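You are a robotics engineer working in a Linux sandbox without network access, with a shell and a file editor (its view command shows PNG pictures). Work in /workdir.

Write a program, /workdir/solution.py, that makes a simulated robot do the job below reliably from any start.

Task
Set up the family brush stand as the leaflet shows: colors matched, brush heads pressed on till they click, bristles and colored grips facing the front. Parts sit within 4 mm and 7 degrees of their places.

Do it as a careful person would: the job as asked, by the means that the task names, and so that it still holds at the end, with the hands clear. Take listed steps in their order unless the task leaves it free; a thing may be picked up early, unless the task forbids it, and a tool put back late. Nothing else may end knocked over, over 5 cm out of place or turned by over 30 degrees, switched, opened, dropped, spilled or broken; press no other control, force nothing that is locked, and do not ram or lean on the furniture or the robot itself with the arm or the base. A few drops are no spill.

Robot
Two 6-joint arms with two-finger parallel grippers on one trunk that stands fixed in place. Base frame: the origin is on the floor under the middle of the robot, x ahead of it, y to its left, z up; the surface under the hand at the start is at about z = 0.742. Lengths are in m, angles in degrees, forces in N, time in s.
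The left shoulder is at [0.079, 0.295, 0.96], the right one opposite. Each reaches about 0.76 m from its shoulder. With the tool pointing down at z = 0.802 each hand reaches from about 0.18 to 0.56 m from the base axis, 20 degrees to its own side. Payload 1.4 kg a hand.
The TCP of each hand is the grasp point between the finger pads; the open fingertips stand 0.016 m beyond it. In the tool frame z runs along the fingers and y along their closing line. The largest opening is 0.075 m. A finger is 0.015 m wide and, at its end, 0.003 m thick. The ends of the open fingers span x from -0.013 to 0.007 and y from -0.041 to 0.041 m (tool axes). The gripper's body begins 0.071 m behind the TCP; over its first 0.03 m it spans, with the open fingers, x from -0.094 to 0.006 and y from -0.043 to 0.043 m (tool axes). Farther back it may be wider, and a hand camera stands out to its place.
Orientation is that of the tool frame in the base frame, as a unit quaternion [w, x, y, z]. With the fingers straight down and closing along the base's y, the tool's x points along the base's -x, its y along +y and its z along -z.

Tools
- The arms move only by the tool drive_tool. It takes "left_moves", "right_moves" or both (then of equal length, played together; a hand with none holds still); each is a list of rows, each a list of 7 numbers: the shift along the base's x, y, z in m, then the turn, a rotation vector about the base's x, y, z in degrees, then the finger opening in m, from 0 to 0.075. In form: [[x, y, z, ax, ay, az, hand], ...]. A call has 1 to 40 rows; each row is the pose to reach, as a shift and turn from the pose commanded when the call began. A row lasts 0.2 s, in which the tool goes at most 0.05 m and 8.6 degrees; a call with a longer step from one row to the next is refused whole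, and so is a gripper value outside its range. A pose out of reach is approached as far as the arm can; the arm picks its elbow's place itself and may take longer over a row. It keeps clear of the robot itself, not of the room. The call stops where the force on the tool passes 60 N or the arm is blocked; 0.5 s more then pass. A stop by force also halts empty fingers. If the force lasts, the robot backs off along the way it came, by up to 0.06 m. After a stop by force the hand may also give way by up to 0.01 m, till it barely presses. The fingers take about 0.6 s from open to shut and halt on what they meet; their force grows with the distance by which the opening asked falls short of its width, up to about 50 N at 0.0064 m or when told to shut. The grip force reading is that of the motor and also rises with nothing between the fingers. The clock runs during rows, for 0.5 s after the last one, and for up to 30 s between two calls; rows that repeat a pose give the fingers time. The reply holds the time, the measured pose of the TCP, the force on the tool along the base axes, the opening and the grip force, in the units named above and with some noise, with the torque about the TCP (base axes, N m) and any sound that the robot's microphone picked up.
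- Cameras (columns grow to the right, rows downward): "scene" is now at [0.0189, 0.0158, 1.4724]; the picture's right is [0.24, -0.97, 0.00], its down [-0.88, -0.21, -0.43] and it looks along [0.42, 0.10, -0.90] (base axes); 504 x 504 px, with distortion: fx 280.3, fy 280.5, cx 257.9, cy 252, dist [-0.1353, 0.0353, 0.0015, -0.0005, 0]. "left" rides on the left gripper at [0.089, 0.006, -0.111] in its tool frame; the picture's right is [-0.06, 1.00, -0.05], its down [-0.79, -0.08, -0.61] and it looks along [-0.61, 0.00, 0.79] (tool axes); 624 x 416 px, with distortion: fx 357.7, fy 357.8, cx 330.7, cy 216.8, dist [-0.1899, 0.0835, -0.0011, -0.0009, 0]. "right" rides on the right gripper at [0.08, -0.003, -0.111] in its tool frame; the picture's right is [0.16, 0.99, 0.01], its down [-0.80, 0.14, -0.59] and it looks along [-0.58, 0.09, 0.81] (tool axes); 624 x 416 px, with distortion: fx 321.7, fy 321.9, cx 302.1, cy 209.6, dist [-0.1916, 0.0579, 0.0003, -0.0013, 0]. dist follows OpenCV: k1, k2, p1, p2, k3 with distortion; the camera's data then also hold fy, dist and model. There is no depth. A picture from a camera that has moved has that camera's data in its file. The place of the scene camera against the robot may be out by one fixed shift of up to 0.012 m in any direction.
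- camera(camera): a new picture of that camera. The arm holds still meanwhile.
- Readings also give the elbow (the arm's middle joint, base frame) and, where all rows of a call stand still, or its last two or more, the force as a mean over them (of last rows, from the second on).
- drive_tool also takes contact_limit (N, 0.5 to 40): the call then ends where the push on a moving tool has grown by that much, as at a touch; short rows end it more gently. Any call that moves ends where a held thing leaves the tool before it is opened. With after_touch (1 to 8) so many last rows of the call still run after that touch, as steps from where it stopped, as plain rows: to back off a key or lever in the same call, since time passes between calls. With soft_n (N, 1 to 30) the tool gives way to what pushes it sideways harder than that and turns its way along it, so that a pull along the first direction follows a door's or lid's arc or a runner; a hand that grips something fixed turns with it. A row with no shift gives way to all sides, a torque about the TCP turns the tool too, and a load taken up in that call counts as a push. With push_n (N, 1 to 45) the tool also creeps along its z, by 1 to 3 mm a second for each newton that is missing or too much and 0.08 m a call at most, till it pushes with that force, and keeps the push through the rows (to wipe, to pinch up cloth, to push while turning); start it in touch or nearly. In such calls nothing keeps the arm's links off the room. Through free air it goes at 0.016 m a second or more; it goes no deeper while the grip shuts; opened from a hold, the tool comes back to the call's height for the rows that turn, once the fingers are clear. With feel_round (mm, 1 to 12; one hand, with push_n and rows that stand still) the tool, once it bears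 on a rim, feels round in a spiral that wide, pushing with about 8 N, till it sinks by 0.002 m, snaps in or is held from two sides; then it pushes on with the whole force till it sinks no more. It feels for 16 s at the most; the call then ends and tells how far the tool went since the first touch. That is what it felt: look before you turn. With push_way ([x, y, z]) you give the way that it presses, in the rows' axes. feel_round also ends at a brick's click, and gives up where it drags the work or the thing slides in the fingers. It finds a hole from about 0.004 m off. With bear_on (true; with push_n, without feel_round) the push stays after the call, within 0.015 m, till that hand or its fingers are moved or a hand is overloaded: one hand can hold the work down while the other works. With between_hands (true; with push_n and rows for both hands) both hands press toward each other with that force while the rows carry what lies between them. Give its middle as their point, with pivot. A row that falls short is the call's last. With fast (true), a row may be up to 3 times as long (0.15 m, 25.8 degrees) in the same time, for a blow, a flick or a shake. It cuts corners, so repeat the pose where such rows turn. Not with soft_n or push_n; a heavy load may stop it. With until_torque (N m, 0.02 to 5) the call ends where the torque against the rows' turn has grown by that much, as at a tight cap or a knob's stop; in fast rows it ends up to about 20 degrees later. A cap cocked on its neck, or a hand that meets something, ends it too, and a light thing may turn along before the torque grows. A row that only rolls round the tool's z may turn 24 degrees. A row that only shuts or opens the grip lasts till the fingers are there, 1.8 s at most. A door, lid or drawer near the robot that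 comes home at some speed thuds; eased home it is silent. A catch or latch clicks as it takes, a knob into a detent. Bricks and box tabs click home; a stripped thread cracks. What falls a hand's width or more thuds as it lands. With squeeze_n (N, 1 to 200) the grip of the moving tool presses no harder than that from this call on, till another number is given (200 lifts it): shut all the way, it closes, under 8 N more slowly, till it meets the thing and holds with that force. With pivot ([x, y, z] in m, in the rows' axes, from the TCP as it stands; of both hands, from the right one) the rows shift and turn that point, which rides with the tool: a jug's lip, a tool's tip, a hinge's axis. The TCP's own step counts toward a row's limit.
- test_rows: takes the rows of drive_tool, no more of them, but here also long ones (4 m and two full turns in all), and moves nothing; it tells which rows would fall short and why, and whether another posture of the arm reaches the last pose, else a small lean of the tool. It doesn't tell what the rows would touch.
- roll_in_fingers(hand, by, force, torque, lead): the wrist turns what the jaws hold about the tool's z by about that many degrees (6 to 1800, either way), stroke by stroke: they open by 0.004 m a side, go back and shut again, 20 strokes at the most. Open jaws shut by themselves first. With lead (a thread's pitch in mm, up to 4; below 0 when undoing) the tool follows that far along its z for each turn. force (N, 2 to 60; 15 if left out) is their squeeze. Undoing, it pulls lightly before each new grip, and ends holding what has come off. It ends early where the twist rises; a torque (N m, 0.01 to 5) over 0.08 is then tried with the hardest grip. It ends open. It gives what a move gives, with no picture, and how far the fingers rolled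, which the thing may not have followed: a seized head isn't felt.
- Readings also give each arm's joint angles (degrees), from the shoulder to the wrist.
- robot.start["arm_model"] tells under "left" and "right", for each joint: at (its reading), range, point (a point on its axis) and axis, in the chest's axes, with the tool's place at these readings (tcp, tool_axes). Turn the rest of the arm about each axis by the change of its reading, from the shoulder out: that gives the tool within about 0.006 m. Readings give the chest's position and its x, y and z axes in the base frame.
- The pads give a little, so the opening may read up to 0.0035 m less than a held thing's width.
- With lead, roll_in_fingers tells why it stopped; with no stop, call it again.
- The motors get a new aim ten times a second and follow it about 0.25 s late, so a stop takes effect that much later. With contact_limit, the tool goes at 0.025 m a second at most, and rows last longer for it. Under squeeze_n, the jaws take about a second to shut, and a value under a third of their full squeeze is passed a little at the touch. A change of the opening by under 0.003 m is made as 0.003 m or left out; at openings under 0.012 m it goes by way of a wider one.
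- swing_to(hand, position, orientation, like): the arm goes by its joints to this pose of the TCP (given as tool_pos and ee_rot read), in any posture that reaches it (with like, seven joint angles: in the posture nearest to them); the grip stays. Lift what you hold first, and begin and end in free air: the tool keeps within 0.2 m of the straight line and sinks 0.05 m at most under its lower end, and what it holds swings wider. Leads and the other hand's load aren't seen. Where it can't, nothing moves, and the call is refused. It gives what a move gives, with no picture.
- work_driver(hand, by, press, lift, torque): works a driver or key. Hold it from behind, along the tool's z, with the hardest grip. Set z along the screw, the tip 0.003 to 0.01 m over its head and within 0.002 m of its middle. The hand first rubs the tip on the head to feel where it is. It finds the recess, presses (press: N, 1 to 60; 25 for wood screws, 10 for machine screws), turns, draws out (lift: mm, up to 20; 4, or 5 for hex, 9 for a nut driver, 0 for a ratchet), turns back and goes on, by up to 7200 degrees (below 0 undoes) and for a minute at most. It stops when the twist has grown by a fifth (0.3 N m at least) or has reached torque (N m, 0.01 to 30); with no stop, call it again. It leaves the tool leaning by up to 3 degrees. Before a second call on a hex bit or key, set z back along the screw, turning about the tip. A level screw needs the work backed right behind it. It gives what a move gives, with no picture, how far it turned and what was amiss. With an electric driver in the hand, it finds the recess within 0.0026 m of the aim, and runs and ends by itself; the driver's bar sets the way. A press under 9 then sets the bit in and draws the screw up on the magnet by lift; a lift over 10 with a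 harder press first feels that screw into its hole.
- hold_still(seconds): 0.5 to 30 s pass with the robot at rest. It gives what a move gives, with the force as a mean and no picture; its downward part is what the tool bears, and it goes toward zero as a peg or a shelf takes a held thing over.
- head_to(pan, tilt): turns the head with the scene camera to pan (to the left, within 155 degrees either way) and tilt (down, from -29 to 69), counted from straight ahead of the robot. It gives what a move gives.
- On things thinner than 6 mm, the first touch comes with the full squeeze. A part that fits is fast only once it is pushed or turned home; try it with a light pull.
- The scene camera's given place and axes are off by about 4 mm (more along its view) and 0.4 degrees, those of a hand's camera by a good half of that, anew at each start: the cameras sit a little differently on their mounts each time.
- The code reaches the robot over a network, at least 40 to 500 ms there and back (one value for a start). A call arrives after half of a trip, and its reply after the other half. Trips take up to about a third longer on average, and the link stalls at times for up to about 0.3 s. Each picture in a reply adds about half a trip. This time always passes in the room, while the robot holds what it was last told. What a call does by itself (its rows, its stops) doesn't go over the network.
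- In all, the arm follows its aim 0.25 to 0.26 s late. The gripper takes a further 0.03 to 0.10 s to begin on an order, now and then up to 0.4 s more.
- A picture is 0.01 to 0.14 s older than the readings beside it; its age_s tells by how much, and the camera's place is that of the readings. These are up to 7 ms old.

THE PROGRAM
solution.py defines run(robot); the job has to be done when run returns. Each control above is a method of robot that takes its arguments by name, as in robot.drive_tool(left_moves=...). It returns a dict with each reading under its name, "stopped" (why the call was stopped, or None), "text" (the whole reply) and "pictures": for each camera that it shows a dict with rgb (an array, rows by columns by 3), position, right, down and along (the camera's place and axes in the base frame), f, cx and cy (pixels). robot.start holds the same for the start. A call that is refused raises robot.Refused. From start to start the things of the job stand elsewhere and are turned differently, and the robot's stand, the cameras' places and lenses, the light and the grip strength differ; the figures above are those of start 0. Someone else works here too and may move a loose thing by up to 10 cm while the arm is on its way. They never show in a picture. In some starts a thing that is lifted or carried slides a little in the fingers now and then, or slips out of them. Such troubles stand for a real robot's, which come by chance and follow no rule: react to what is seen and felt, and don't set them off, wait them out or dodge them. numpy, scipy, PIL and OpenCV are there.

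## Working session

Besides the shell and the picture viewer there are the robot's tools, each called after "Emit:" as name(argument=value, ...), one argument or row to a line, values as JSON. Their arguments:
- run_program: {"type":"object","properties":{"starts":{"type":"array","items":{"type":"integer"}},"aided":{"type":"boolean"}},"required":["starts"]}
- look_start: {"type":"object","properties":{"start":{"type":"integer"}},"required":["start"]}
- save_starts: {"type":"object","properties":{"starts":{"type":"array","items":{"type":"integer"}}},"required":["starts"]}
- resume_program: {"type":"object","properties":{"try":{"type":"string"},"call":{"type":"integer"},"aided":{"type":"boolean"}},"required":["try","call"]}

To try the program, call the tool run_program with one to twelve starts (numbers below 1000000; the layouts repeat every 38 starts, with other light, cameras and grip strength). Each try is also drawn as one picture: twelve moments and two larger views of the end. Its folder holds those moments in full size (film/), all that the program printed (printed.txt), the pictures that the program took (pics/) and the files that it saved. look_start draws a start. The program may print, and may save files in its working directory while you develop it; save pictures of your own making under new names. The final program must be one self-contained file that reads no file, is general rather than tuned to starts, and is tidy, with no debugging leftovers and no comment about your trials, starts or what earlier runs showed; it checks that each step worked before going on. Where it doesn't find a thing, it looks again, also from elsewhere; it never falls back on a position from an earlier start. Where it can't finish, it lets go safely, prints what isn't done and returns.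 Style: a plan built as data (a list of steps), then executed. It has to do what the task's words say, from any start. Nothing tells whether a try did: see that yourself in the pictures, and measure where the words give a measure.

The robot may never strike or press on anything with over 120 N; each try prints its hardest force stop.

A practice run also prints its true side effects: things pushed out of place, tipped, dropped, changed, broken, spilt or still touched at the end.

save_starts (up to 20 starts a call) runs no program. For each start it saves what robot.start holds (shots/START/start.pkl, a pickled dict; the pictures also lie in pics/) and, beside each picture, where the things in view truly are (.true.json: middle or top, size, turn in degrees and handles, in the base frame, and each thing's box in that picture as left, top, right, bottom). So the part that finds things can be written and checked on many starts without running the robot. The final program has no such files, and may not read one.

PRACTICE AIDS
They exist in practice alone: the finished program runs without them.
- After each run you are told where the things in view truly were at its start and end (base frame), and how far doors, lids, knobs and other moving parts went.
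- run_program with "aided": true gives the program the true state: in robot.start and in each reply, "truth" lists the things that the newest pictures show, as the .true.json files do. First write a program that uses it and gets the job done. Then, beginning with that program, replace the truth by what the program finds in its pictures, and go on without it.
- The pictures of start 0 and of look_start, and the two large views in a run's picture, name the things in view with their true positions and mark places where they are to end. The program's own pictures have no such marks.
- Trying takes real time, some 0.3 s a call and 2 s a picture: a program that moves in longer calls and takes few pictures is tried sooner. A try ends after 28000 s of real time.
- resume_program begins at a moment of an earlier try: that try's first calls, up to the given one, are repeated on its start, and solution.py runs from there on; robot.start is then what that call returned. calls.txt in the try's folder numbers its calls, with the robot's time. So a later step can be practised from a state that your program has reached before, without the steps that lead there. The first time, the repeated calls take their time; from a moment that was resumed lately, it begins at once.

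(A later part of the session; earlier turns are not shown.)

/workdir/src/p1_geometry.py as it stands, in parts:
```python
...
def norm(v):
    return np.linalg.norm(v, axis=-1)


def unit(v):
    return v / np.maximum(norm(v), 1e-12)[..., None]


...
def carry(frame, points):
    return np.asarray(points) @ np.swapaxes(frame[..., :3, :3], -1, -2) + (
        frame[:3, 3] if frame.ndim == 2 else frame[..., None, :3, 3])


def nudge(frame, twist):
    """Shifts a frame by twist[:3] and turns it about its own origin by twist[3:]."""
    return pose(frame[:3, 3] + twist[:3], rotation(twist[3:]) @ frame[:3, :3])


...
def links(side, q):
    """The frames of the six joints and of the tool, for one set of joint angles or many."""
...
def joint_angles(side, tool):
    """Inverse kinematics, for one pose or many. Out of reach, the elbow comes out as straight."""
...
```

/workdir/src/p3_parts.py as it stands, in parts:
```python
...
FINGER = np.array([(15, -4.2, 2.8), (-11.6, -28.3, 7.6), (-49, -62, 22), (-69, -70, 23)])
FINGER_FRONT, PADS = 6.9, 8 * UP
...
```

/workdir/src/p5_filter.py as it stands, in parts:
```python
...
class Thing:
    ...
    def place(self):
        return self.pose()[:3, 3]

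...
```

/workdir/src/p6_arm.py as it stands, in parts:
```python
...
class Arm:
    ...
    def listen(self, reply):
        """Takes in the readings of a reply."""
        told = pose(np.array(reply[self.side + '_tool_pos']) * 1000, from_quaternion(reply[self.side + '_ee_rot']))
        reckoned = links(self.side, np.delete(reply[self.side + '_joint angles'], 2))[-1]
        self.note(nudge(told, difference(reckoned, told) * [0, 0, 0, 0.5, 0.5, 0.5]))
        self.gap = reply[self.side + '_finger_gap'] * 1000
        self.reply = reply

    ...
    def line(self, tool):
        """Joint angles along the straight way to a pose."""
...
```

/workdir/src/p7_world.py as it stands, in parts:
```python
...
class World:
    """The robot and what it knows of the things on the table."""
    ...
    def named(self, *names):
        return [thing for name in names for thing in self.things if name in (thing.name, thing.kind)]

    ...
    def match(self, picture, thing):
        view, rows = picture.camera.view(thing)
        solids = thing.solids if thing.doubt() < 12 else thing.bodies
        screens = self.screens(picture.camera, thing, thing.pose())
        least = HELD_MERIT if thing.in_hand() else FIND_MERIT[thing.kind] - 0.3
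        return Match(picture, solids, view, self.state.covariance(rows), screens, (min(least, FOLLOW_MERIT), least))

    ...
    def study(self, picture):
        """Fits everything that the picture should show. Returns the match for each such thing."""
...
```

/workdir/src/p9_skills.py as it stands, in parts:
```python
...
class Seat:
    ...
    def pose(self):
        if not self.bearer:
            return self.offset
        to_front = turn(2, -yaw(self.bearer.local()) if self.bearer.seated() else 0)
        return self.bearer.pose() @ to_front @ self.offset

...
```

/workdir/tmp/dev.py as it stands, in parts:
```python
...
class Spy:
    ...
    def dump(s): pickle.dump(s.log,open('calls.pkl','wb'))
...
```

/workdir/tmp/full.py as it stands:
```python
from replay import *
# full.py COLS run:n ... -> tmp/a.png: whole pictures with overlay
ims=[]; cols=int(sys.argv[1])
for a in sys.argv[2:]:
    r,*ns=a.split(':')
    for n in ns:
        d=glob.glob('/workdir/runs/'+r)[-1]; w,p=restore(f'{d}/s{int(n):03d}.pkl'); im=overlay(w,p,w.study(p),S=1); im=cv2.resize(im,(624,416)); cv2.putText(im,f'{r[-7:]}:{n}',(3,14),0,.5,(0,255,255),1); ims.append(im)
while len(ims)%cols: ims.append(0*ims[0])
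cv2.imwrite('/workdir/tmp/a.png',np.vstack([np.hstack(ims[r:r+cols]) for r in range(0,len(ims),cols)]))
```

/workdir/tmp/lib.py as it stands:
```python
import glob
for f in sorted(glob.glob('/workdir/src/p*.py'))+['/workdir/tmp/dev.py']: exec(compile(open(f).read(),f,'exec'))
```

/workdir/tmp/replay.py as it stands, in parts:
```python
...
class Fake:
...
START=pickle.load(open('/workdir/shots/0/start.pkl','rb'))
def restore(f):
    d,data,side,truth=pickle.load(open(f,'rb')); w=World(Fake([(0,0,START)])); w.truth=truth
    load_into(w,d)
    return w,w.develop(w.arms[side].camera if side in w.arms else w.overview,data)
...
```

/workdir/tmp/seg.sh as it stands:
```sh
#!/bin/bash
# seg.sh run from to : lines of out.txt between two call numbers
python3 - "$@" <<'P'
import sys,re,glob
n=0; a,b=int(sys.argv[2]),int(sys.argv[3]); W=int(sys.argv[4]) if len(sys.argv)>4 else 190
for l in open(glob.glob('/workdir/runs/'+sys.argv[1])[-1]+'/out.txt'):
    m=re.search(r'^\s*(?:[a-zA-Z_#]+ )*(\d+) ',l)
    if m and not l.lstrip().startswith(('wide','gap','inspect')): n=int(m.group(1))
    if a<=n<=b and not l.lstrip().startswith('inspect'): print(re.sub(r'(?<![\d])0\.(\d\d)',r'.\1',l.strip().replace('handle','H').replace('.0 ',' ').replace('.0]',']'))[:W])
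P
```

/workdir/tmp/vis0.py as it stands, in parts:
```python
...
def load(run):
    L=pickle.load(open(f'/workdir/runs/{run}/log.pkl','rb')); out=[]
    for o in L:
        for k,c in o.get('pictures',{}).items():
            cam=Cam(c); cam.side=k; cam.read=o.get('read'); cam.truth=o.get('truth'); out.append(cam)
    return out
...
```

```bash
cd /workdir && ls runs | tail -8; tmp/seg.sh '031_*26' 395 565 170; cat tmp/zoom.py | head -40; cat tmp/calls.py
```

```text
028_start4
029_start4
031_start1
031_start13
031_start26
031_start37
031_start4
031_start6
399 l greenH(142,.77,1.45,6) greenring(88,.92,1.50,0) [2.2 -2.6 6.1 0] [2.7 -3.3 5 3.5] est[-0.4 -0.3 34.5 0.2 0.3 0.6] true[0 -1 33 -118.5] tilt 1,0
wide cup 1.68,1->1.98 [-0.7 -2 0.7 1.2 -0.2 0.2]
408 l greenH(143,.76,1.48,1) greenring(88,.93,1.48,0) [0.8 -3.2 6.6 0] [2.7 -3.3 4.9 2.3] est[0.3 1.3 35.1 1.1 -0.6 -1.5] true[2 1 33 -120.5] tilt 2,0
413 l greenH(134,.79,1.62,2) greenring(88,.92,1.51,0) [0.9 -2.8 6.4 0] [2.7 -3.4 4.9 1.3] est[1.5 -0.3 26.4 0.6 -0.3 -0.5] true[3 -1 25 -119.5] tilt 1,0
wide cup 1.60,1->1.93 [0 -0.8 0.2 0.5 -0.4 0.7]
415 l greenH(129,.81,1.54,6) greenring(80,.96,1.48,0) [1.2 -2.3 6.2 0] [1.7 -2.5 4.9 0.6] est[-1.3 0.3 1.2 0.1 0.1 0.2] true[-1 0 0 -119.5] tilt 0,1
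419 l greenH(117,.89,1.51,2) greenring(87,.91,1.64,3) [0.7 -2.6 6.1 0] [2.5 -3.6 4.9 -0.9] est[-1.6 1 1.1 -0.7 -0.5 0.4] true[0 0 0 -119.5] tilt 0,0
DONE 419 702s green ring est[-0.3 0.1 0 -0.3 -0.1 83.3] true[0 0 0 -37] tilt 0,0
grasp 419 blue ring right pitch 25 z 16 q [15.2 21.6 136.7 -8.1 90.4 2.8] doubt 8.0
wide floss 1.04,6->1.56 [-0.3 0.1 -0.1 -0.6 5.2 -2.3]
422 r bluering(86,.91,1.43,4) [-0.5 -2.1 4.8 0]
424 r bluering(96,.92,1.39,2) [-0.5 -2.2 4.8 0]
426 r bluering(106,.95,1.33,3) [-0.5 -2.2 4.8 0]
434 r bluering(72,.92,1.28,1) [-0.9 -3.5 4.9 0]
gap 17.6 in hand [-0.4 1.5 1.3 -1.4 -0.1 0.8]
436 r bluering(72,.92,1.44,0) [-0.8 -4 5.3 0]
insert 436 blue ring ending -30,0
wide cup 1.73,2->2.01 [-1 -2.2 2.1 1.1 -0.1 -0.1]
438 r blueH(153,.76,1.22,0) bluering(72,.88,1.01,0) [1.6 -4.3 6.2 0] [2.5 -3.2 4.9 -0.7] est[7.1 -0.8 47.2 0.6 -0.1 0.4] true[8 0 46 -6] tilt 0,0
440 r blueH(187,.71,1.22,11) bluering(72,.88,.98,1) [2 -4.9 5.9 0] [1.4 -4 5 -0.7] est[8.5 0.4 30.8 0.3 0.1 0.1] true[8 1 30 -6] tilt 1,1
449 r blueH(213,.73,1.04,2) bluering(72,.86,.94,0) [2.9 -4.4 5.5 0] [2.6 -2.9 5 -0.7] est[1 -1.4 30.4 -2.1 4.8 0.1] true[1 0 29 -6] tilt 6,0
wide cup .95,32->1.87 [-4.4 4 11 0.5 2.2 -1.6]
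458 r blueH(229,.66,1.07,3) bluering(72,.85,.91,0) [3.1 -2.7 6.1 0] [2.7 -2.7 5.1 -0.7] est[0.9 -2 37.5 -3.8 7.4 2.4] true[1 -2 35 -4] tilt 9,0
wide blue ring 1.60,1->2.01 [-0 0.2 0.6 -5.3 3.5 -2.1]
468 r blueH(289,.73,1.22,7) bluering(65,.83,1.18,4) [3.7 -2.5 5.7 0] [3 -2.6 5.1 -0.7] est[-1.7 -2.8 11 -2 6 11.9] true[-2 -3 9 2] tilt 7,0
470 r blueH(273,.56,.86,6) bluering(62,.68,1.28,2) [1.4 -4 6.5 0] [-0 -4.6 5.1 1.3] est[4.4 1.8 1.8 0.5 -0.6 1.8] true[3 1 1 -4] tilt 1,2
474 r blueH(278,.76,1.12,1) bluering(84,.92,1.65,20) [3.1 -2.3 4.8 0] [3 -2.4 5.1 0.1] est[0.2 0.5 -0.4 0.9 -0.8 2.5] true[0 0 0 -4] tilt 0,0
DONE 474 787s blue ring est[-0.1 0.1 -0 0 0.1 -27.6] true[0 0 0 -34] tilt 0,0
grasp 474 pink ring right pitch 25 z 16 q [3.5 23.4 133.6 -6.8 91.3 4.3] doubt 6.0
476 r pinkring(82,.91,1.68,1) [-0.8 -4 4.9 0]
478 r pinkring(94,.94,1.63,1) [-0.8 -4.1 4.9 0]
wide pink ring .98,3->2.58 [-0.8 1.7 3.3 0 -0.4 0.2]
480 r pinkring(98,.97,1.62,1) [-7.3 -3.4 4.9 0]
TROUBLE 487 the fingers missed the pink ring ['work_on', 'advance', 'grasp', 'grasp']
wide head .19,0->1.75 [11.1 3.2 3.8 -0.6 3.7 -1.3]
wide head .19,6->1.89 [8.2 2.8 2.9 -0 -0.1 -0.1]
491 r pinkring!(83,.12,-.02,0) [-32.3 -13.3 4.9 0]
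wide pink ring .48,37->2.56 [14.9 11.9 15.3 -0.9 -0.7 1.2]
wide head .48,2->2.00 [6.6 -1.8 -1.8 0.6 -1.8 0.4]
493 r pinkring(75,.91,1.65,21) [-15.7 -8.1 4.9 0]
grasp 493 pink ring right pitch 25 z 16 q [2.4 28.3 125.1 -1.9 78.1 -25.6] doubt 8.1
wide pink ring .64,18->2.56 [-5.5 4.2 11.5 -0.1 -0.2 0.1]
wide head .33,5->1.71 [-5.1 2.2 8.2 -0.4 1.6 -0.8]
495 r pinkring(84,.90,1.66,17) [-3.9 -5.4 5 0]
TROUBLE 495 the pink ring is not where it was ['work_on', 'advance', 'grasp', 'grasp', 'reach', 'reach', 'confirm']
497 r pinkring(79,.95,1.66,11) [-3.2 -4.2 4.9 0]
grasp 497 pink ring right pitch 40 z 16 q [2 24.5 141.5 -30.7 81.9 -9.4] doubt 8.9
499 r pinkring(82,.94,1.47,1) [-2.9 -4.4 5 0]
wide floss 1.95,3->2.47 [0.2 -0.7 1.9 0.3 -3.9 0.8]
wide head 1.34,3->1.86 [-0.6 0.6 4.3 0 -0.1 0.1]
501 r pinkring(94,.93,1.50,4) [-2.9 -4.3 4.9 0]
wide pink ring .83,4->2.28 [-0.9 1 7.7 -0.1 -0.1 0]
wide head 1.25,9->1.54 [-0.8 0.9 7.6 0.5 -3 0.6]
wide head 1.12,13->1.78 [-0.1 1 6.7 -0 0 -0]
503 r pinkring(99,.87,1.41,6) [-4.9 -4.9 4.9 0]
TROUBLE 510 the fingers missed the pink ring ['work_on', 'advance', 'grasp', 'grasp']
wide head 1.34,18->1.61 [-1.3 0.1 4.5 -0.3 1.3 -0.1]
wide head 1.38,4->1.80 [-1.8 0.5 8.1 -1.5 8.2 -0.7]
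514 r pinkring!(82,.15,.27,2) [-24.1 -7.8 5 0]
wide pink ring .08,5->2.42 [-9 8.9 15.4 -1.1 0.3 -0.8]
wide head .42,1->1.57 [-6.1 5.4 9.2 -0.8 4.5 -2.4]
516 r pinkring(74,.78,1.64,16) [-8.2 -6 4.9 0]
grasp 516 pink ring right pitch 45 z 16 q [8.9 28.5 139 -36.8 101.9 13.4] doubt 10.5
518 r pinkring(84,.94,1.55,25) [-5.1 -4.6 4.9 0]
520 r pinkring(97,.93,1.46,2) [-4.7 -4.4 4.9 0]
522 r pinkring(85,.89,1.37,7) [-4.8 -4.4 4.9 0]
524 r pinkring(69,.64,1.08,3) [-4.8 -4.6 4.7 0]
gap 17.4 in hand [-0.2 -0.5 0.2 1.8 -0.3 -0.5]
wide pink ring 1.52,0->2.04 [-0 0.6 -1.2 8.6 -7.2 1]
526 r pinkring(67,.73,1.31,10) [-5 -4 5 0]
insert 526 pink ring ending 7,0
528 r pinkH(115,.88,1.62,1) pinkring(63,.79,1.37,1) [1.7 -5 6.4 0] [3.4 -2.7 4.9 0.8] est[-0.6 1.7 44.9 -0.5 -0.3 3.5] true[1 4 42 61.5] tilt 8,0
530 r pinkH(136,.85,1.60,1) pinkring(65,.72,1.33,1) [1.2 -4.6 5.9 0] [3.4 -2.7 4.9 0.8] est[1.9 -0.9 36.3 -0.2 -0.3 1.8] true[4 1 34 58.5] tilt 9,0
539 r pinkH(143,.90,1.61,2) pinkring(65,.80,1.34,1) [1.6 -4.9 6 0] [3.4 -2.7 4.9 0.8] est[-1.8 0.8 33.5 0.2 1.2 2.8] true[0 3 31 57.5] tilt 8,0
542 r pinkH(142,.87,1.67,2) pinkring(64,.80,1.37,0) [2.1 -5 6.2 0] [3.4 -2.7 5 0.8] est[0.7 -0.3 33.6 -0.1 0.7 2.3] true[2 2 31 57.5] tilt 8,0
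550 r pinkH(167,.87,1.56,1) pinkring(61,.66,1.21,1) [1.4 -5.8 6.1 0] [3.5 -2.7 5 0.7] est[-1.1 -1.1 20.6 -0.5 1.5 2.9] true[1 2 18 57.5] tilt 8,0
wide blue H 1.78,5->2.03 [0.8 -0.5 -0.9 0.2 -2.4 -0.6]
552 r pinkH(220,.61,1.45,12) pinkring(56,.75,1.11,1) [0.4 -5.2 5.8 0] [0.5 -3.8 4.6 0.6] est[1.9 -0.4 2.1 -0.3 -0.3 0.7] true[2 1 0 54.5] tilt 9,2
556 r pinkH(159,.91,1.63,1) pinkring(82,.72,1.16,10) [2.3 -3.1 5.3 0] [2.4 -2.6 5.1 -0.4] est[-0.1 -0.5 0.1 -0 -0.8 1] true[0 0 0 55.5] tilt 0,0
DONE 556 914s pink ring est[0 -0.1 0 -0 -0 8.4] true[0 0 0 63] tilt 0,0
wide floss 1.39,0->1.97 [-0.5 0.2 -0.1 -0.3 3.1 -1.7]
558 r pinkH(290,.79,1.45,4) [2.6 -2.9 5.1 -0.3]
560 r pinkH(313,.92,1.46,2) [2.8 -2.8 5 0]
DONE 560 920s pink H est[-0.4 1 0.2 0 -0 1.2] true[1 2 0 0] tilt 0,0
562 r blueH(301,.78,1.34,0) [3.3 -2.8 4.9 -2.2]
564 r blueH(317,.79,1.31,1) [3.4 -2.8 4.9 -2.1]
twist 564 blue H 2.8
grasp 564 blue H left pitch 20 z 103 q [33.3 35 84.7 45.2 91.1 1.7] doubt 0.5
from replay import *
# zoom.py run:n:name[:z[:half]] ... -> tmp/a.png: raw and overlay crops round a thing
ims=[]; cols=int(sys.argv[1]); S=int(sys.argv[2])
for a in sys.argv[3:]:
    r,n,name,*m=a.split(':'); d=glob.glob('/workdir/runs/'+r+'*')[-1]; w,p=restore(f'{d}/s{int(n):03d}.pkl'); ms=w.study(p)
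    o=np.array([float(x) for x in m[0].split(',')]) if m else None; best=None
    for t in w.located():
        if t.name.replace(' ','')==name:
            c=carry(p.camera.view(t)[0],o if o is not None else [0,0,t.height/2]); u=p.project(c)
            if best is None or norm(u-p.size/2)<best[0]: best=(norm(u-p.size/2),u,c,t)
    _,u,c,t=best; half=(float(m[1]) if len(m)>1 else 1.2*max(t.radius,t.height/2))*p.focal[0]/c[2]; k=S/2/half
    M=np.array([[-k,0,S/2+k*u[0]],[0,-k,S/2+k*u[1]]]); raw=cv2.warpAffine(p.rgb[...,::-1].astype(np.uint8),M,(S,S),flags=cv2.INTER_CUBIC); im=raw.copy()
    for x,mm in ms.items():
        if hasattr(mm,'outline'):
            for v in mm.outline.lay(mm.view)[0]: cv2.circle(im,tuple(int(z) for z in (M@np.r_[v,1])*8),8,(255,0,255) if mm.good else (0,0,255),-1,cv2.LINE_AA,3)
    cv2.putText(raw,f'{r[-7:]}:{n}',(3,14),0,.45,(0,255,255),1); ims.append(np.vstack([raw,im]))
while len(ims)%cols: ims.append(0*ims[0])
cv2.imwrite('/workdir/tmp/a.png',np.vstack([np.hstack(ims[r:r+cols]) for r in range(0,len(ims),cols)]))
# calls.py run a b [name...]
from replay import *
L=pickle.load(open(glob.glob('/workdir/runs/'+sys.argv[1])[-1]+'/calls.pkl','rb'))
for n in range(int(sys.argv[2]),int(sys.argv[3])+1):
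    name,kw,o=L[n]; s='left' if 'left_moves' in kw or kw.get('camera',kw.get('hand'))=='left' else 'right'; line=f'{n} {name[:3]}'
    if s+'_tool_pos' in o:
        r=kw.get(s+'_moves',[[0]*7]); line+=f" {len(r)} {fmt(np.array(r[-1][:3])*1000)} p{fmt(np.array(o[s+'_tool_pos'])*1000)} F{np.round(o[s+'_force']).astype(int)} g{o[s+'_finger_gap']*1000:.1f}"
    tp=np.array(o.get(s+'_tool_pos',[0,0,0])) if s+'_tool_pos' in o else tp if 'tp' in dir() else np.zeros(3)
    for k in sys.argv[4:]:
        c=[t for t in o.get('truth',[]) if k in t['name'] and 'size' in t and ('tray' in k)==('tray' in t['name'])]
        if c and name=='camera':
            t=min(c,key=lambda t:norm(t['centre']-tp)); line+=f" {k}{np.round(np.r_[t['centre'][:2],t['foot_top_z'][0]]*1000).astype(int)} y{t['yaw']:.0f} t{t['tilt']}"
    print(line,*[l[:40] for l in o['text'].splitlines() if l.startswith('heard')],(o.get('stopped') or '')[:70])
```

```bash
cd /workdir/tmp && python3 calls.py '031_*26' 474 516 'pink ring' 'head tray' 'brush head'; python3 full.py 3 031_start26:476:478:480:491:501:503
```

```text
474 cam pink ring[ 420 -277  745] y-135 t0 head tray[ 417 -260  741] y-89 t0 brush head[ 480 -199  749] y-89 t0 
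475 dri 16 [-20.9 -339.0 -181.4] p[387.2 -277.4 799.7] F[-1 -1  0] g34.6 
476 cam pink ring[ 420 -277  745] y-135 t0 head tray[ 417 -260  741] y-89 t0 brush head[ 481 -259  749] y-89 t0 
477 dri 9 [25.7 -0.7 -13.5] p[402.1 -280.0 780.5] F[-2  0  1] g34.6 
478 cam pink ring[ 420 -277  745] y-135 t0 head tray[ 417 -260  741] y-89 t0 brush head[ 481 -259  749] y-89 t0 
479 dri 7 [7.2 1.6 -15.2] p[411.3 -279.2 770.5] F[-3  0  6] g34.6 
480 cam pink ring[ 427 -277  745] y-135 t0 head tray[ 424 -260  741] y-89 t0 brush head[ 487 -259  749] y-89 t0 
481 dri 4 [-1.8 0.4 2.3] p[418.5 -278.8 771.7] F[-1  0  6] g34.6 
482 dri 4 [-0.1 -0.5 -0.1] p[418.5 -278.9 771.6] F[-1  1  9] g34.6 
483 dri 4 [-0.1 0.0 0.1] p[418.4 -278.8 771.6] F[-4  1  8] g34.6 
484 dri 4 [-0.1 -0.0 0.1] p[418.4 -278.8 771.8] F[-2  2  7] g34.6 
485 dri 4 [-0.1 0.1 0.1] p[418.4 -278.9 771.9] F[-2 -1  8] g34.6 
486 dri 4 [-0.1 0.1 0.1] p[418.4 -278.9 772.0] F[-2  0  8] g34.6 
487 dri 2 [0.0 0.0 0.0] p[419.7 -278.9 772.5] F[0 0 1] g0.0 
488 dri 1 [-2.1 0.3 0.9] p[419.7 -279.0 772.6] F[1 1 4] g0.0 
489 dri 2 [0.0 0.0 0.0] p[420.1 -280.2 772.9] F[2 0 1] g34.0 
490 dri 10 [-27.1 -0.0 36.4] p[392.1 -280.4 803.9] F[ 2  0 -1] g34.0 
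491 cam pink ring[ 452 -267  745] y-27 t0 head tray[ 431 -248  741] y-89 t0 brush head[ 495 -307  749] y-89 t0 
492 dri 9 [14.2 29.7 -2.6] p[398.5 -249.5 804.3] F[-1  0  0] g74.8 
493 cam pink ring[ 452 -267  745] y-27 t0 head tray[ 431 -248  741] y-89 t0 brush head[ 494 -247  749] y-89 t0 
494 dri 13 [25.7 -28.3 -4.7] p[427.0 -277.5 803.7] F[-1  0  1] g33.0 
495 cam pink ring[ 452 -267  745] y-27 t0 head tray[ 431 -248  741] y-89 t0 brush head[ 494 -247  749] y-89 t0 
496 dri 7 [-8.8 15.8 10.7] p[413.5 -262.2 806.4] F[-1  0 -1] g74.6 
497 cam pink ring[ 452 -267  745] y-27 t0 head tray[ 431 -248  741] y-89 t0 brush head[ 494 -247  749] y-89 t0 
498 dri 7 [-9.8 -16.0 4.8] p[405.9 -277.5 808.5] F[ 2  0 -1] g45.4 
499 cam pink ring[ 452 -267  745] y-27 t0 head tray[ 431 -248  741] y-89 t0 brush head[ 494 -247  749] y-89 t0 
500 dri 9 [25.8 4.8 -26.6] p[425.4 -273.7 785.7] F[-1 -1  0] g33.4 
501 cam pink ring[ 452 -267  745] y-27 t0 head tray[ 431 -248  741] y-89 t0 brush head[ 494 -247  749] y-89 t0 
502 dri 7 [13.3 3.4 -14.7] p[442.1 -270.2 775.3] F[-2 -1  3] g33.4 
503 cam pink ring[ 461 -265  745] y-27 t0 head tray[ 441 -246  741] y-89 t0 brush head[ 504 -245  749] y-89 t0 
504 dri 4 [1.4 1.0 1.3] p[448.6 -268.4 776.1] F[-1  0  0] g33.2 
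505 dri 4 [0.1 -0.6 0.2] p[452.2 -269.4 776.2] F[0 1 1] g33.4 
506 dri 3 [0.3 0.1 -0.0] p[452.3 -269.6 776.2] F[ 0 -1  2] g33.2 
507 dri 3 [-0.0 0.1 -0.0] p[452.3 -269.7 776.2] F[1 0 1] g33.2 
508 dri 3 [0.0 -0.3 -0.0] p[452.3 -269.9 776.2] F[1 0 1] g33.2 
509 dri 3 [-0.1 0.3 0.0] p[452.3 -269.9 776.4] F[ 1 -1  0] g33.2 
510 dri 2 [0.0 0.0 0.0] p[452.3 -269.5 776.4] F[1 0 0] g1.0 
511 dri 1 [1.0 -1.0 0.7] p[452.4 -270.4 776.6] F[ 1  0 -1] g1.0 
512 dri 2 [0.0 0.0 0.0] p[452.4 -270.1 776.6] F[ 1  0 -1] g33.8 
513 dri 10 [-38.5 -8.5 36.0] p[415.7 -277.7 809.0] F[ 1  0 -1] g33.8 
514 cam pink ring[ 481 -262  745] y-35 t0 head tray[ 447 -245  741] y-89 t0 brush head[ 511 -304  749] y-89 t0 
515 dri 7 [16.6 9.0 -4.1] p[425.8 -272.0 808.7] F[-2  0  1] g74.6 
516 cam pink ring[ 481 -262  745] y-35 t0 head tray[ 447 -245  741] y-89 t0 brush head[ 510 -244  749] y-89 t0 
```

View /workdir/tmp/a.png

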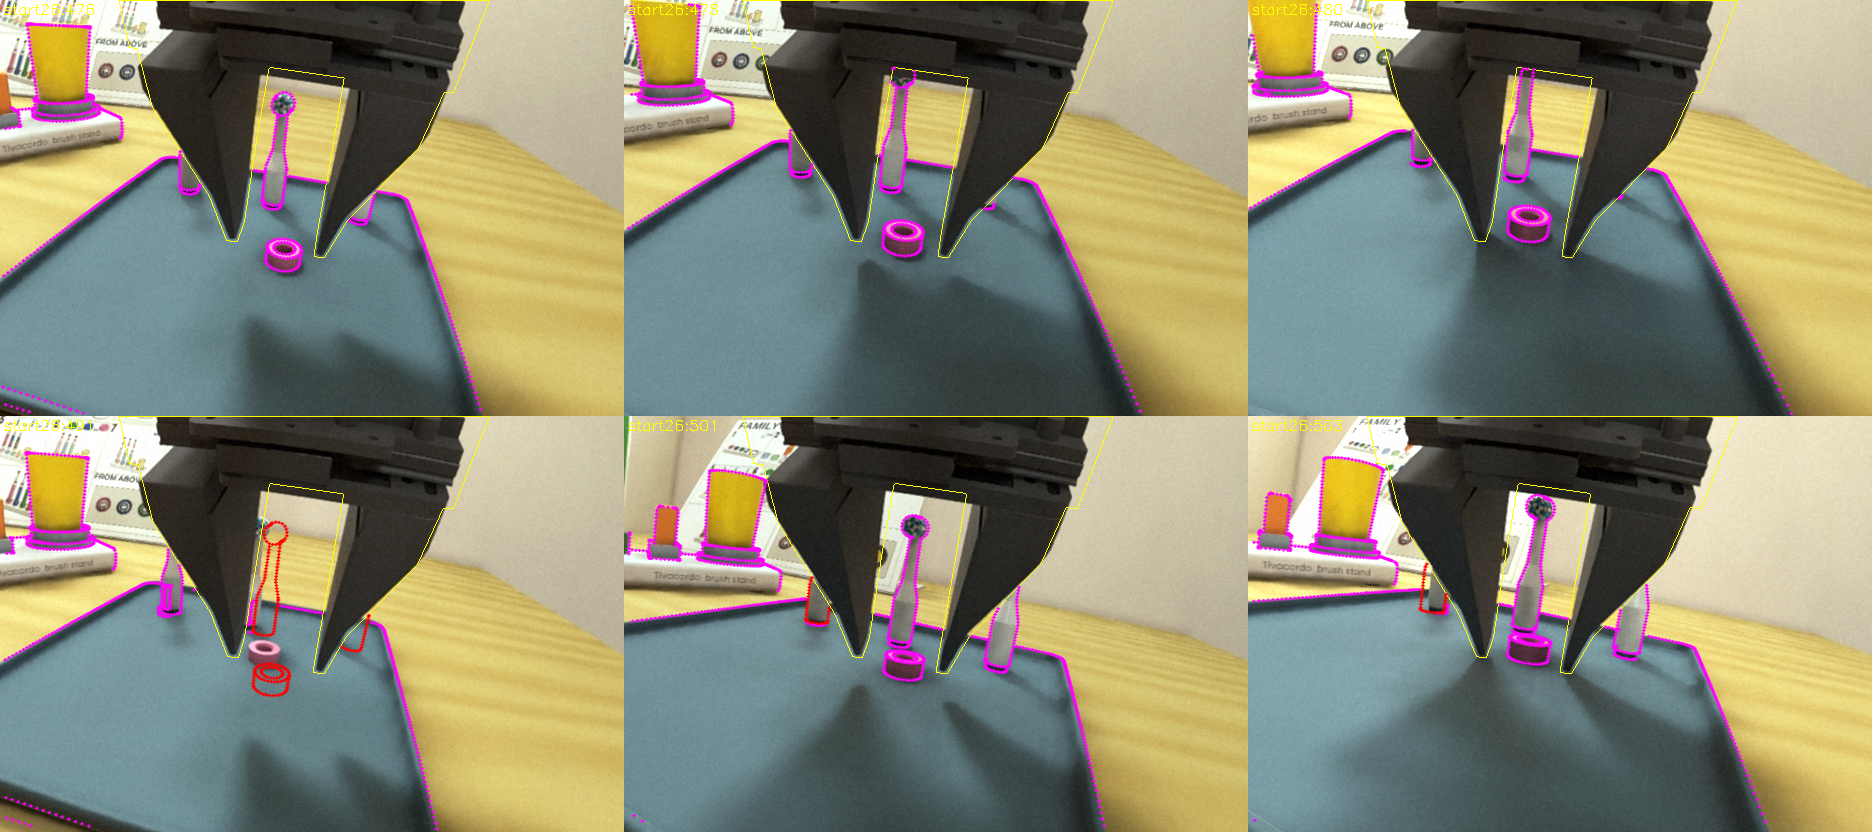

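```bash
cd /workdir/tmp && cat replay.py && cat > rg.py <<'E'
from replay import *
import re
for d in sorted(glob.glob('/workdir/runs/'+sys.argv[1])):
    L=pickle.load(open(d+'/calls.pkl','rb')); lines=open(d+'/out.txt').read().splitlines()
    for i,l in enumerate(lines):
        m=re.match(r' (?:grasp|hook) (\d+) (\w+ ring) (\w+)',l)
        if not m: continue
        print(d[-7:],l[:60]); ns=[]
        for k in lines[i+1:]:
            mm=re.match(r'    (\d+) [lr] ',k)
            if mm: ns.append(int(mm.group(1)))
            if len(ns)==4 or k.startswith('TROUBLE'): break
        out=''
        for n in ns[1:]:
            w,p=restore(f'{d}/s{n:03d}.pkl'); w.study(p); r=w.named(m.group(2))[0]; a=w.arms[m.group(3)]
            T=a.pose(); tips=carry(T,np.array([(x,s*a.gap/2,16) for s in(1,-1) for x in (FINGER_FRONT,FINGER[0,1])]))
            fw=unit(T[:3,2]*[1,1,0]); mid=carry(T,[FINGER_FRONT,0,16])-r.place()
            o=L[n-1][2]
            out+=f' | {n} low {(tips[:,2]-r.place()[2]).reshape(2,2).min(1).round(1)} fw {mid@fw:.1f} Fz {o[a.side+"_force"][2]:.0f}'
        print('   ',out)
E
python3 rg.py '031_*'
```

```text
exec(open('/workdir/tmp/lib.py').read())
class Fake:
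    def __init__(s,L): s.start=L[0][2]
def replay(f,init=True):
    L=pickle.load(open(f,'rb')); w=World(Fake(L)); T={}
    for _,_,o in L:
        for t in o.get('truth',[]):
            if 'size' in t: T.setdefault((t['name'],)+(tuple(np.round(np.array(t['centre'][:2])*100)) if t['name']=='brush head' else ()),t)
    w.truth=list(T.values())
    if init: from_truth(w,w.truth)
    for n,(name,kw,o) in enumerate(L):
        if name=='drive_tool':
            a=w.arms['left' if 'left_moves' in kw else 'right']; q=a.q; a.listen(o)
            if norm(a.q-q)>2: a.command=a.q+DRAG*np.sign(a.q-q)
        if name=='camera':
            c=kw['camera']; cam=w.overview if c=='scene' else w.arms[c].camera
            yield n,w,w.develop(cam,o['pictures'][c])
START=pickle.load(open('/workdir/shots/0/start.pkl','rb'))
def restore(f):
    d,data,side,truth=pickle.load(open(f,'rb')); w=World(Fake([(0,0,START)])); w.truth=truth
    load_into(w,d)
    return w,w.develop(w.arms[side].camera if side in w.arms else w.overview,data)
if __name__=='__main__':
    for f in sys.argv[1:]:
        for n,w,p in replay(f'/workdir/runs/{f}/calls.pkl'):
            ms=w.study(p); overlay(w,p,ms,f'/workdir/runs/{f}/r{n:03d}')
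            if len(sys.argv)==2: print(n,p.camera.name,f'F{p.fm.quality:.2f},{p.fm.surprise:.0f}' if hasattr(p,'fm') else '',brief(ms))
        for t in w.things: print(t.name,difference(t.pose(),true_pose(t.true)),end='; ')
        print([w.state.x[a.camera.slots] for a in w.arms.values()])
_start1  grasp 388 green ring right pitch 40 z 16 q [-2.9 41.9 106.2
     | 393 low [7.1 7. ] fw -18.9 Fz 1 | 395 low [0.2 0.3] fw -1.4 Fz 1 | 403 low [-0.3 -0.2] fw 0.2 Fz 0
_start1  grasp 437 green ring left pitch 30 z 16 q [38.3 48.0 93.7 7
     | 442 low [15.4 15.5] fw -9.1 Fz 0 | 444 low [1.1 1.2] fw 0.3 Fz 0 | 452 low [0.2 0.2] fw 0.5 Fz 0
_start1  grasp 486 blue ring left pitch 35 z 16 q [38.3 68.7 51.2 35
     | 490 low [17.5 17.3] fw -12.4 Fz -0 | 492 low [3.  2.8] fw -0.2 Fz 0 | 500 low [-0.2 -0.1] fw -0.9 Fz 0
_start1  grasp 528 pink ring left pitch 40 z 16 q [47.9 65.8 61.0 12
     | 532 low [19.6 19.6] fw -10.6 Fz 1 | 534 low [2.9 3. ] fw 1.8 Fz 1 | 542 low [-0.3 -0.3] fw 1.8 Fz 0
start13  grasp 301 pink ring right pitch 10 z 16 q [-5.9 50.4 84.7 4
     | 306 low [16.3 16. ] fw -7.2 Fz 1 | 308 low [2.1 1.7] fw -3.4 Fz 1 | 311 low [-1.3 -1.3] fw -5.1 Fz -1
start13  grasp 342 pink ring left pitch 45 z 16 q [41.2 37.1 127.6 -
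     | 347 low [14.6 14.7] fw -9.8 Fz 2 | 349 low [3.2 3.3] fw 1.5 Fz 2 | 357 low [0.9 1.1] fw 0.2 Fz -1
start13  grasp 387 blue ring left pitch 45 z 16 q [51.9 75.0 45.3 15
     | 391 low [20.9 20.7] fw -8.6 Fz 1 | 393 low [5.7 5.9] fw 2.5 Fz 1 | 401 low [0.5 0.7] fw 0.7 Fz 0
start13  grasp 479 green ring right pitch 45 z 16 q [-3.4 31.8 139.3
     | 484 low [11.9 12.1] fw -11.1 Fz 1 | 486 low [1.3 1.4] fw 1.6 Fz 1 | 490 low [-0.2 -0.4] fw 2.5 Fz 0
start26  hook 293 green ring right 40
     | 297 low [14.4 14.4] fw -4.1 Fz 0 | 299 low [7.8 7.8] fw -0.6 Fz 5
start26  grasp 309 green ring right pitch 25 z 16 q [-9.2 24.2 130.8
     | 313 low [13.5 13.4] fw -12.3 Fz 2 | 315 low [9.1 8.9] fw -8.6 Fz 15
start26  grasp 325 green ring right pitch 5 z 16 q [-20.6 27.0 125.4
     | 329 low [13.4 12.8] fw -6.6 Fz 0 | 331 low [-0.5 -1. ] fw -4.3 Fz 1 | 335 low [-0.6 -0.7] fw -3.4 Fz -0
start26  grasp 373 green ring left pitch 30 z 16 q [52.3 47.4 92.1 1
     | 378 low [17.4 17.5] fw -7.5 Fz 1 | 380 low [2.  2.2] fw 0.7 Fz 0 | 384 low [2.7 2.8] fw -0.8 Fz 0
start26  grasp 419 blue ring right pitch 25 z 16 q [15.2 21.6 136.7 
     | 424 low [10.9 10.6] fw -12.8 Fz 1 | 426 low [ 0.2 -0.1] fw -0.1 Fz 2 | 434 low [ 0.1 -0. ] fw -0.9 Fz 0
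start26  grasp 474 pink ring right pitch 25 z 16 q [3.5 23.4 133.6 -
     | 478 low [9.2 9.3] fw -17.8 Fz 1 | 480 low [-0.7 -0.9] fw -13.7 Fz 6
start26  grasp 493 pink ring right pitch 25 z 16 q [2.4 28.3 125.1 -
    
start26  grasp 497 pink ring right pitch 40 z 16 q [2.0 24.5 141.5 -
     | 501 low [10.1 10.1] fw -19.6 Fz 0 | 503 low [-0.5 -0.6] fw -9.7 Fz 3
start26  grasp 516 pink ring right pitch 45 z 16 q [8.9 28.5 139.0 -
     | 520 low [11.5 11.4] fw -13.8 Fz 2 | 522 low [-0.  -0.1] fw 0.0 Fz 2 | 524 low [0.2 0.1] fw 0.4 Fz 0
start37  grasp 387 pink ring right pitch 45 z 16 q [-9.9 36.9 116.8 
     | 391 low [13.1 13.2] fw -12.2 Fz 1 | 393 low [0.4 0.7] fw 0.3 Fz 1 | 395 low [0.3 0.4] fw 0.3 Fz 0
start37  grasp 427 blue ring right pitch 45 z 16 q [-6.8 29.4 141.7 
     | 431 low [14. 14.] fw -9.4 Fz 1 | 433 low [1.  1.1] fw 2.3 Fz 1 | 436 low [0.3 0.3] fw 1.2 Fz 0
start37  hook 464 green ring right 40
     | 468 low [16.6 16.6] fw -7.3 Fz 2 | 470 low [5.3 5.3] fw 0.3 Fz 1 | 480 low [24.2 24.2] fw -14.3 Fz -1
start37  grasp 482 green ring right pitch 35 z 16 q [-13.3 42.8 104.
    
start37  hook 490 green ring right 0
     | 494 low [16. 16.] fw -1.6 Fz 1 | 496 low [7.7 7.7] fw -2.4 Fz 5
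start37  grasp 518 green ring right pitch 40 z 16 q [-8.0 41.7 110.1
     | 522 low [16.5 16.3] fw -11.3 Fz 0 | 524 low [0.5 0.5] fw 0.7 Fz 1 | 527 low [0.4 0.5] fw 0.3 Fz 0
_start4  grasp 424 pink ring right pitch 20 z 16 q [1.1 30.4 122.3 7
     | 429 low [15.2 15.2] fw -5.8 Fz 1 | 431 low [-0.1  0. ] fw -2.7 Fz 1 | 439 low [-0.5 -0.5] fw -0.2 Fz -0
_start4  grasp 460 pink ring left pitch 50 z 15 q [40.9 46.1 108.8 -
     | 465 low [13.3 13.5] fw -10.2 Fz 1 | 467 low [3.1 3.3] fw 3.4 Fz 1 | 470 low [0.8 0.8] fw 0.8 Fz -1
_start4  grasp 504 blue ring left pitch 50 z 15 q [54.6 75.8 42.5 17
     | 508 low [16.6 17.1] fw -9.9 Fz 0 | 510 low [5.  5.2] fw 0.7 Fz 1 | 513 low [0.6 1. ] fw 0.6 Fz -0
_start4  grasp 529 green ring right pitch 50 z 15 q [2.6 32.5 142.3 
     | 534 low [10.3 10.5] fw -10.9 Fz 1 | 536 low [0.9 1.1] fw 0.7 Fz 1 | 544 low [0.7 0.4] fw -0.8 Fz 0
_start6  grasp 237 green ring left pitch 40 z 16 q [61.8 61.9 66.2 1
     | 241 low [19.8 19.7] fw -11.9 Fz 0 | 243 low [4.9 4.7] fw 2.0 Fz 1 | 249 low [-0.1  0. ] fw -0.7 Fz -0
_start6  grasp 267 blue ring left pitch 40 z 16 q [61.3 58.5 72.3 12
     | 271 low [17.9 18.1] fw -12.7 Fz 0 | 273 low [3.5 3.6] fw -1.1 Fz 1 | 277 low [0.2 0.4] fw -0.2 Fz -1
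_start6  grasp 304 pink ring left pitch 20 z 16 q [52.6 54.8 73.4 32
     | 308 low [15.8 15.4] fw -7.9 Fz 0 | 310 low [3.3 2.7] fw -0.4 Fz 1 | 318 low [-0.1 -0.1] fw -2.6 Fz -0
```

```bash
cd /workdir/tmp && cat > fr.py <<'E'
from replay import *
def moves(d):
    L=pickle.load(open(d+'/calls.pkl','rb')); w=World(Fake([(0,0,{**L[0][2],'pictures':START['pictures']})])); out={'left':[],'right':[]}
    for n,(name,kw,o) in enumerate(L):
        if name=='swing_to':
            a=w.arms[kw['hand']]; a.command=a.q.copy(); a.listen(o)
        if name=='drive_tool':
            s='left' if 'left_moves' in kw else 'right'; a=w.arms[s]; q0=a.q; c0=a.command; rows=np.array(kw[s+'_moves'])
            P=links(s,c0)[-1]; C=np.array([joint_angles(s,nudge(P,r[:6]*[1e3,1e3,1e3,1,1,1])) for r in rows]); a.listen(o); a.command=C[-1]
            out[s].append(dict(n=n,q0=q0,q=a.q,c0=c0,C=C,tq=a.torques,F=np.array(o[s+'_force']),stop=o['stopped'],gap=a.gap))
    return out
if __name__=='__main__':
    D={d.split('/')[-1]:moves(d) for d in sorted(glob.glob('/workdir/runs/031_*'))}
    pickle.dump(D,open('moves.pkl','wb'))
E
python3 fr.py; cat > fr2.py <<'E'
from replay import *
D=pickle.load(open('moves.pkl','rb'))
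W,H=300,220
im=np.full((H*6,W*6,3),255,np.uint8)
for r,(k,s) in enumerate([('031_start26','right'),('031_start26','left'),('031_start4','right'),('031_start4','left'),('031_start13','right'),('031_start13','left')]):
    for j in range(6):
        pts=[]
        for m in D[k][s]:
            C=m['C']
            if len(C)<6 or m['stop'] or norm(C[-1]-C[-3])>1e-3: continue
            v=C[-3,j]-C[-5,j]
            if abs(v)<0.3 or (m['q'][j]-m['q0'][j])*np.sign(v)<0.5: continue
            pts.append((m['tq'][j] if j in(1,2,3,4) else m['q'][j],C[-1,j]-m['q'][j],v))
        pts=np.array(pts); lo,hi=pts[:,0].min(),pts[:,0].max()
        for y in range(-3,4): cv2.line(im,(j*W,r*H+H//2-int(y*35)),(j*W+W-5,r*H+H//2-int(y*35)),(200,200,200) if y else (0,0,0))
        for x,e,v in pts: cv2.circle(im,(j*W+10+int((x-lo)/(hi-lo)*(W-25)),r*H+H//2-int(e*35)),2,((0,0,255) if abs(v)>2 else (0,160,255)) if v>0 else ((255,0,0) if abs(v)>2 else (200,200,0)),-1)
        cv2.putText(im,f'{k[4:]} {s[0]} j{j} {lo:.1f}..{hi:.1f}',(j*W+3,r*H+16),0,.45,(0,0,0))
cv2.imwrite('a.png',im)
E
python3 fr2.py
```

```text
(no output)
```

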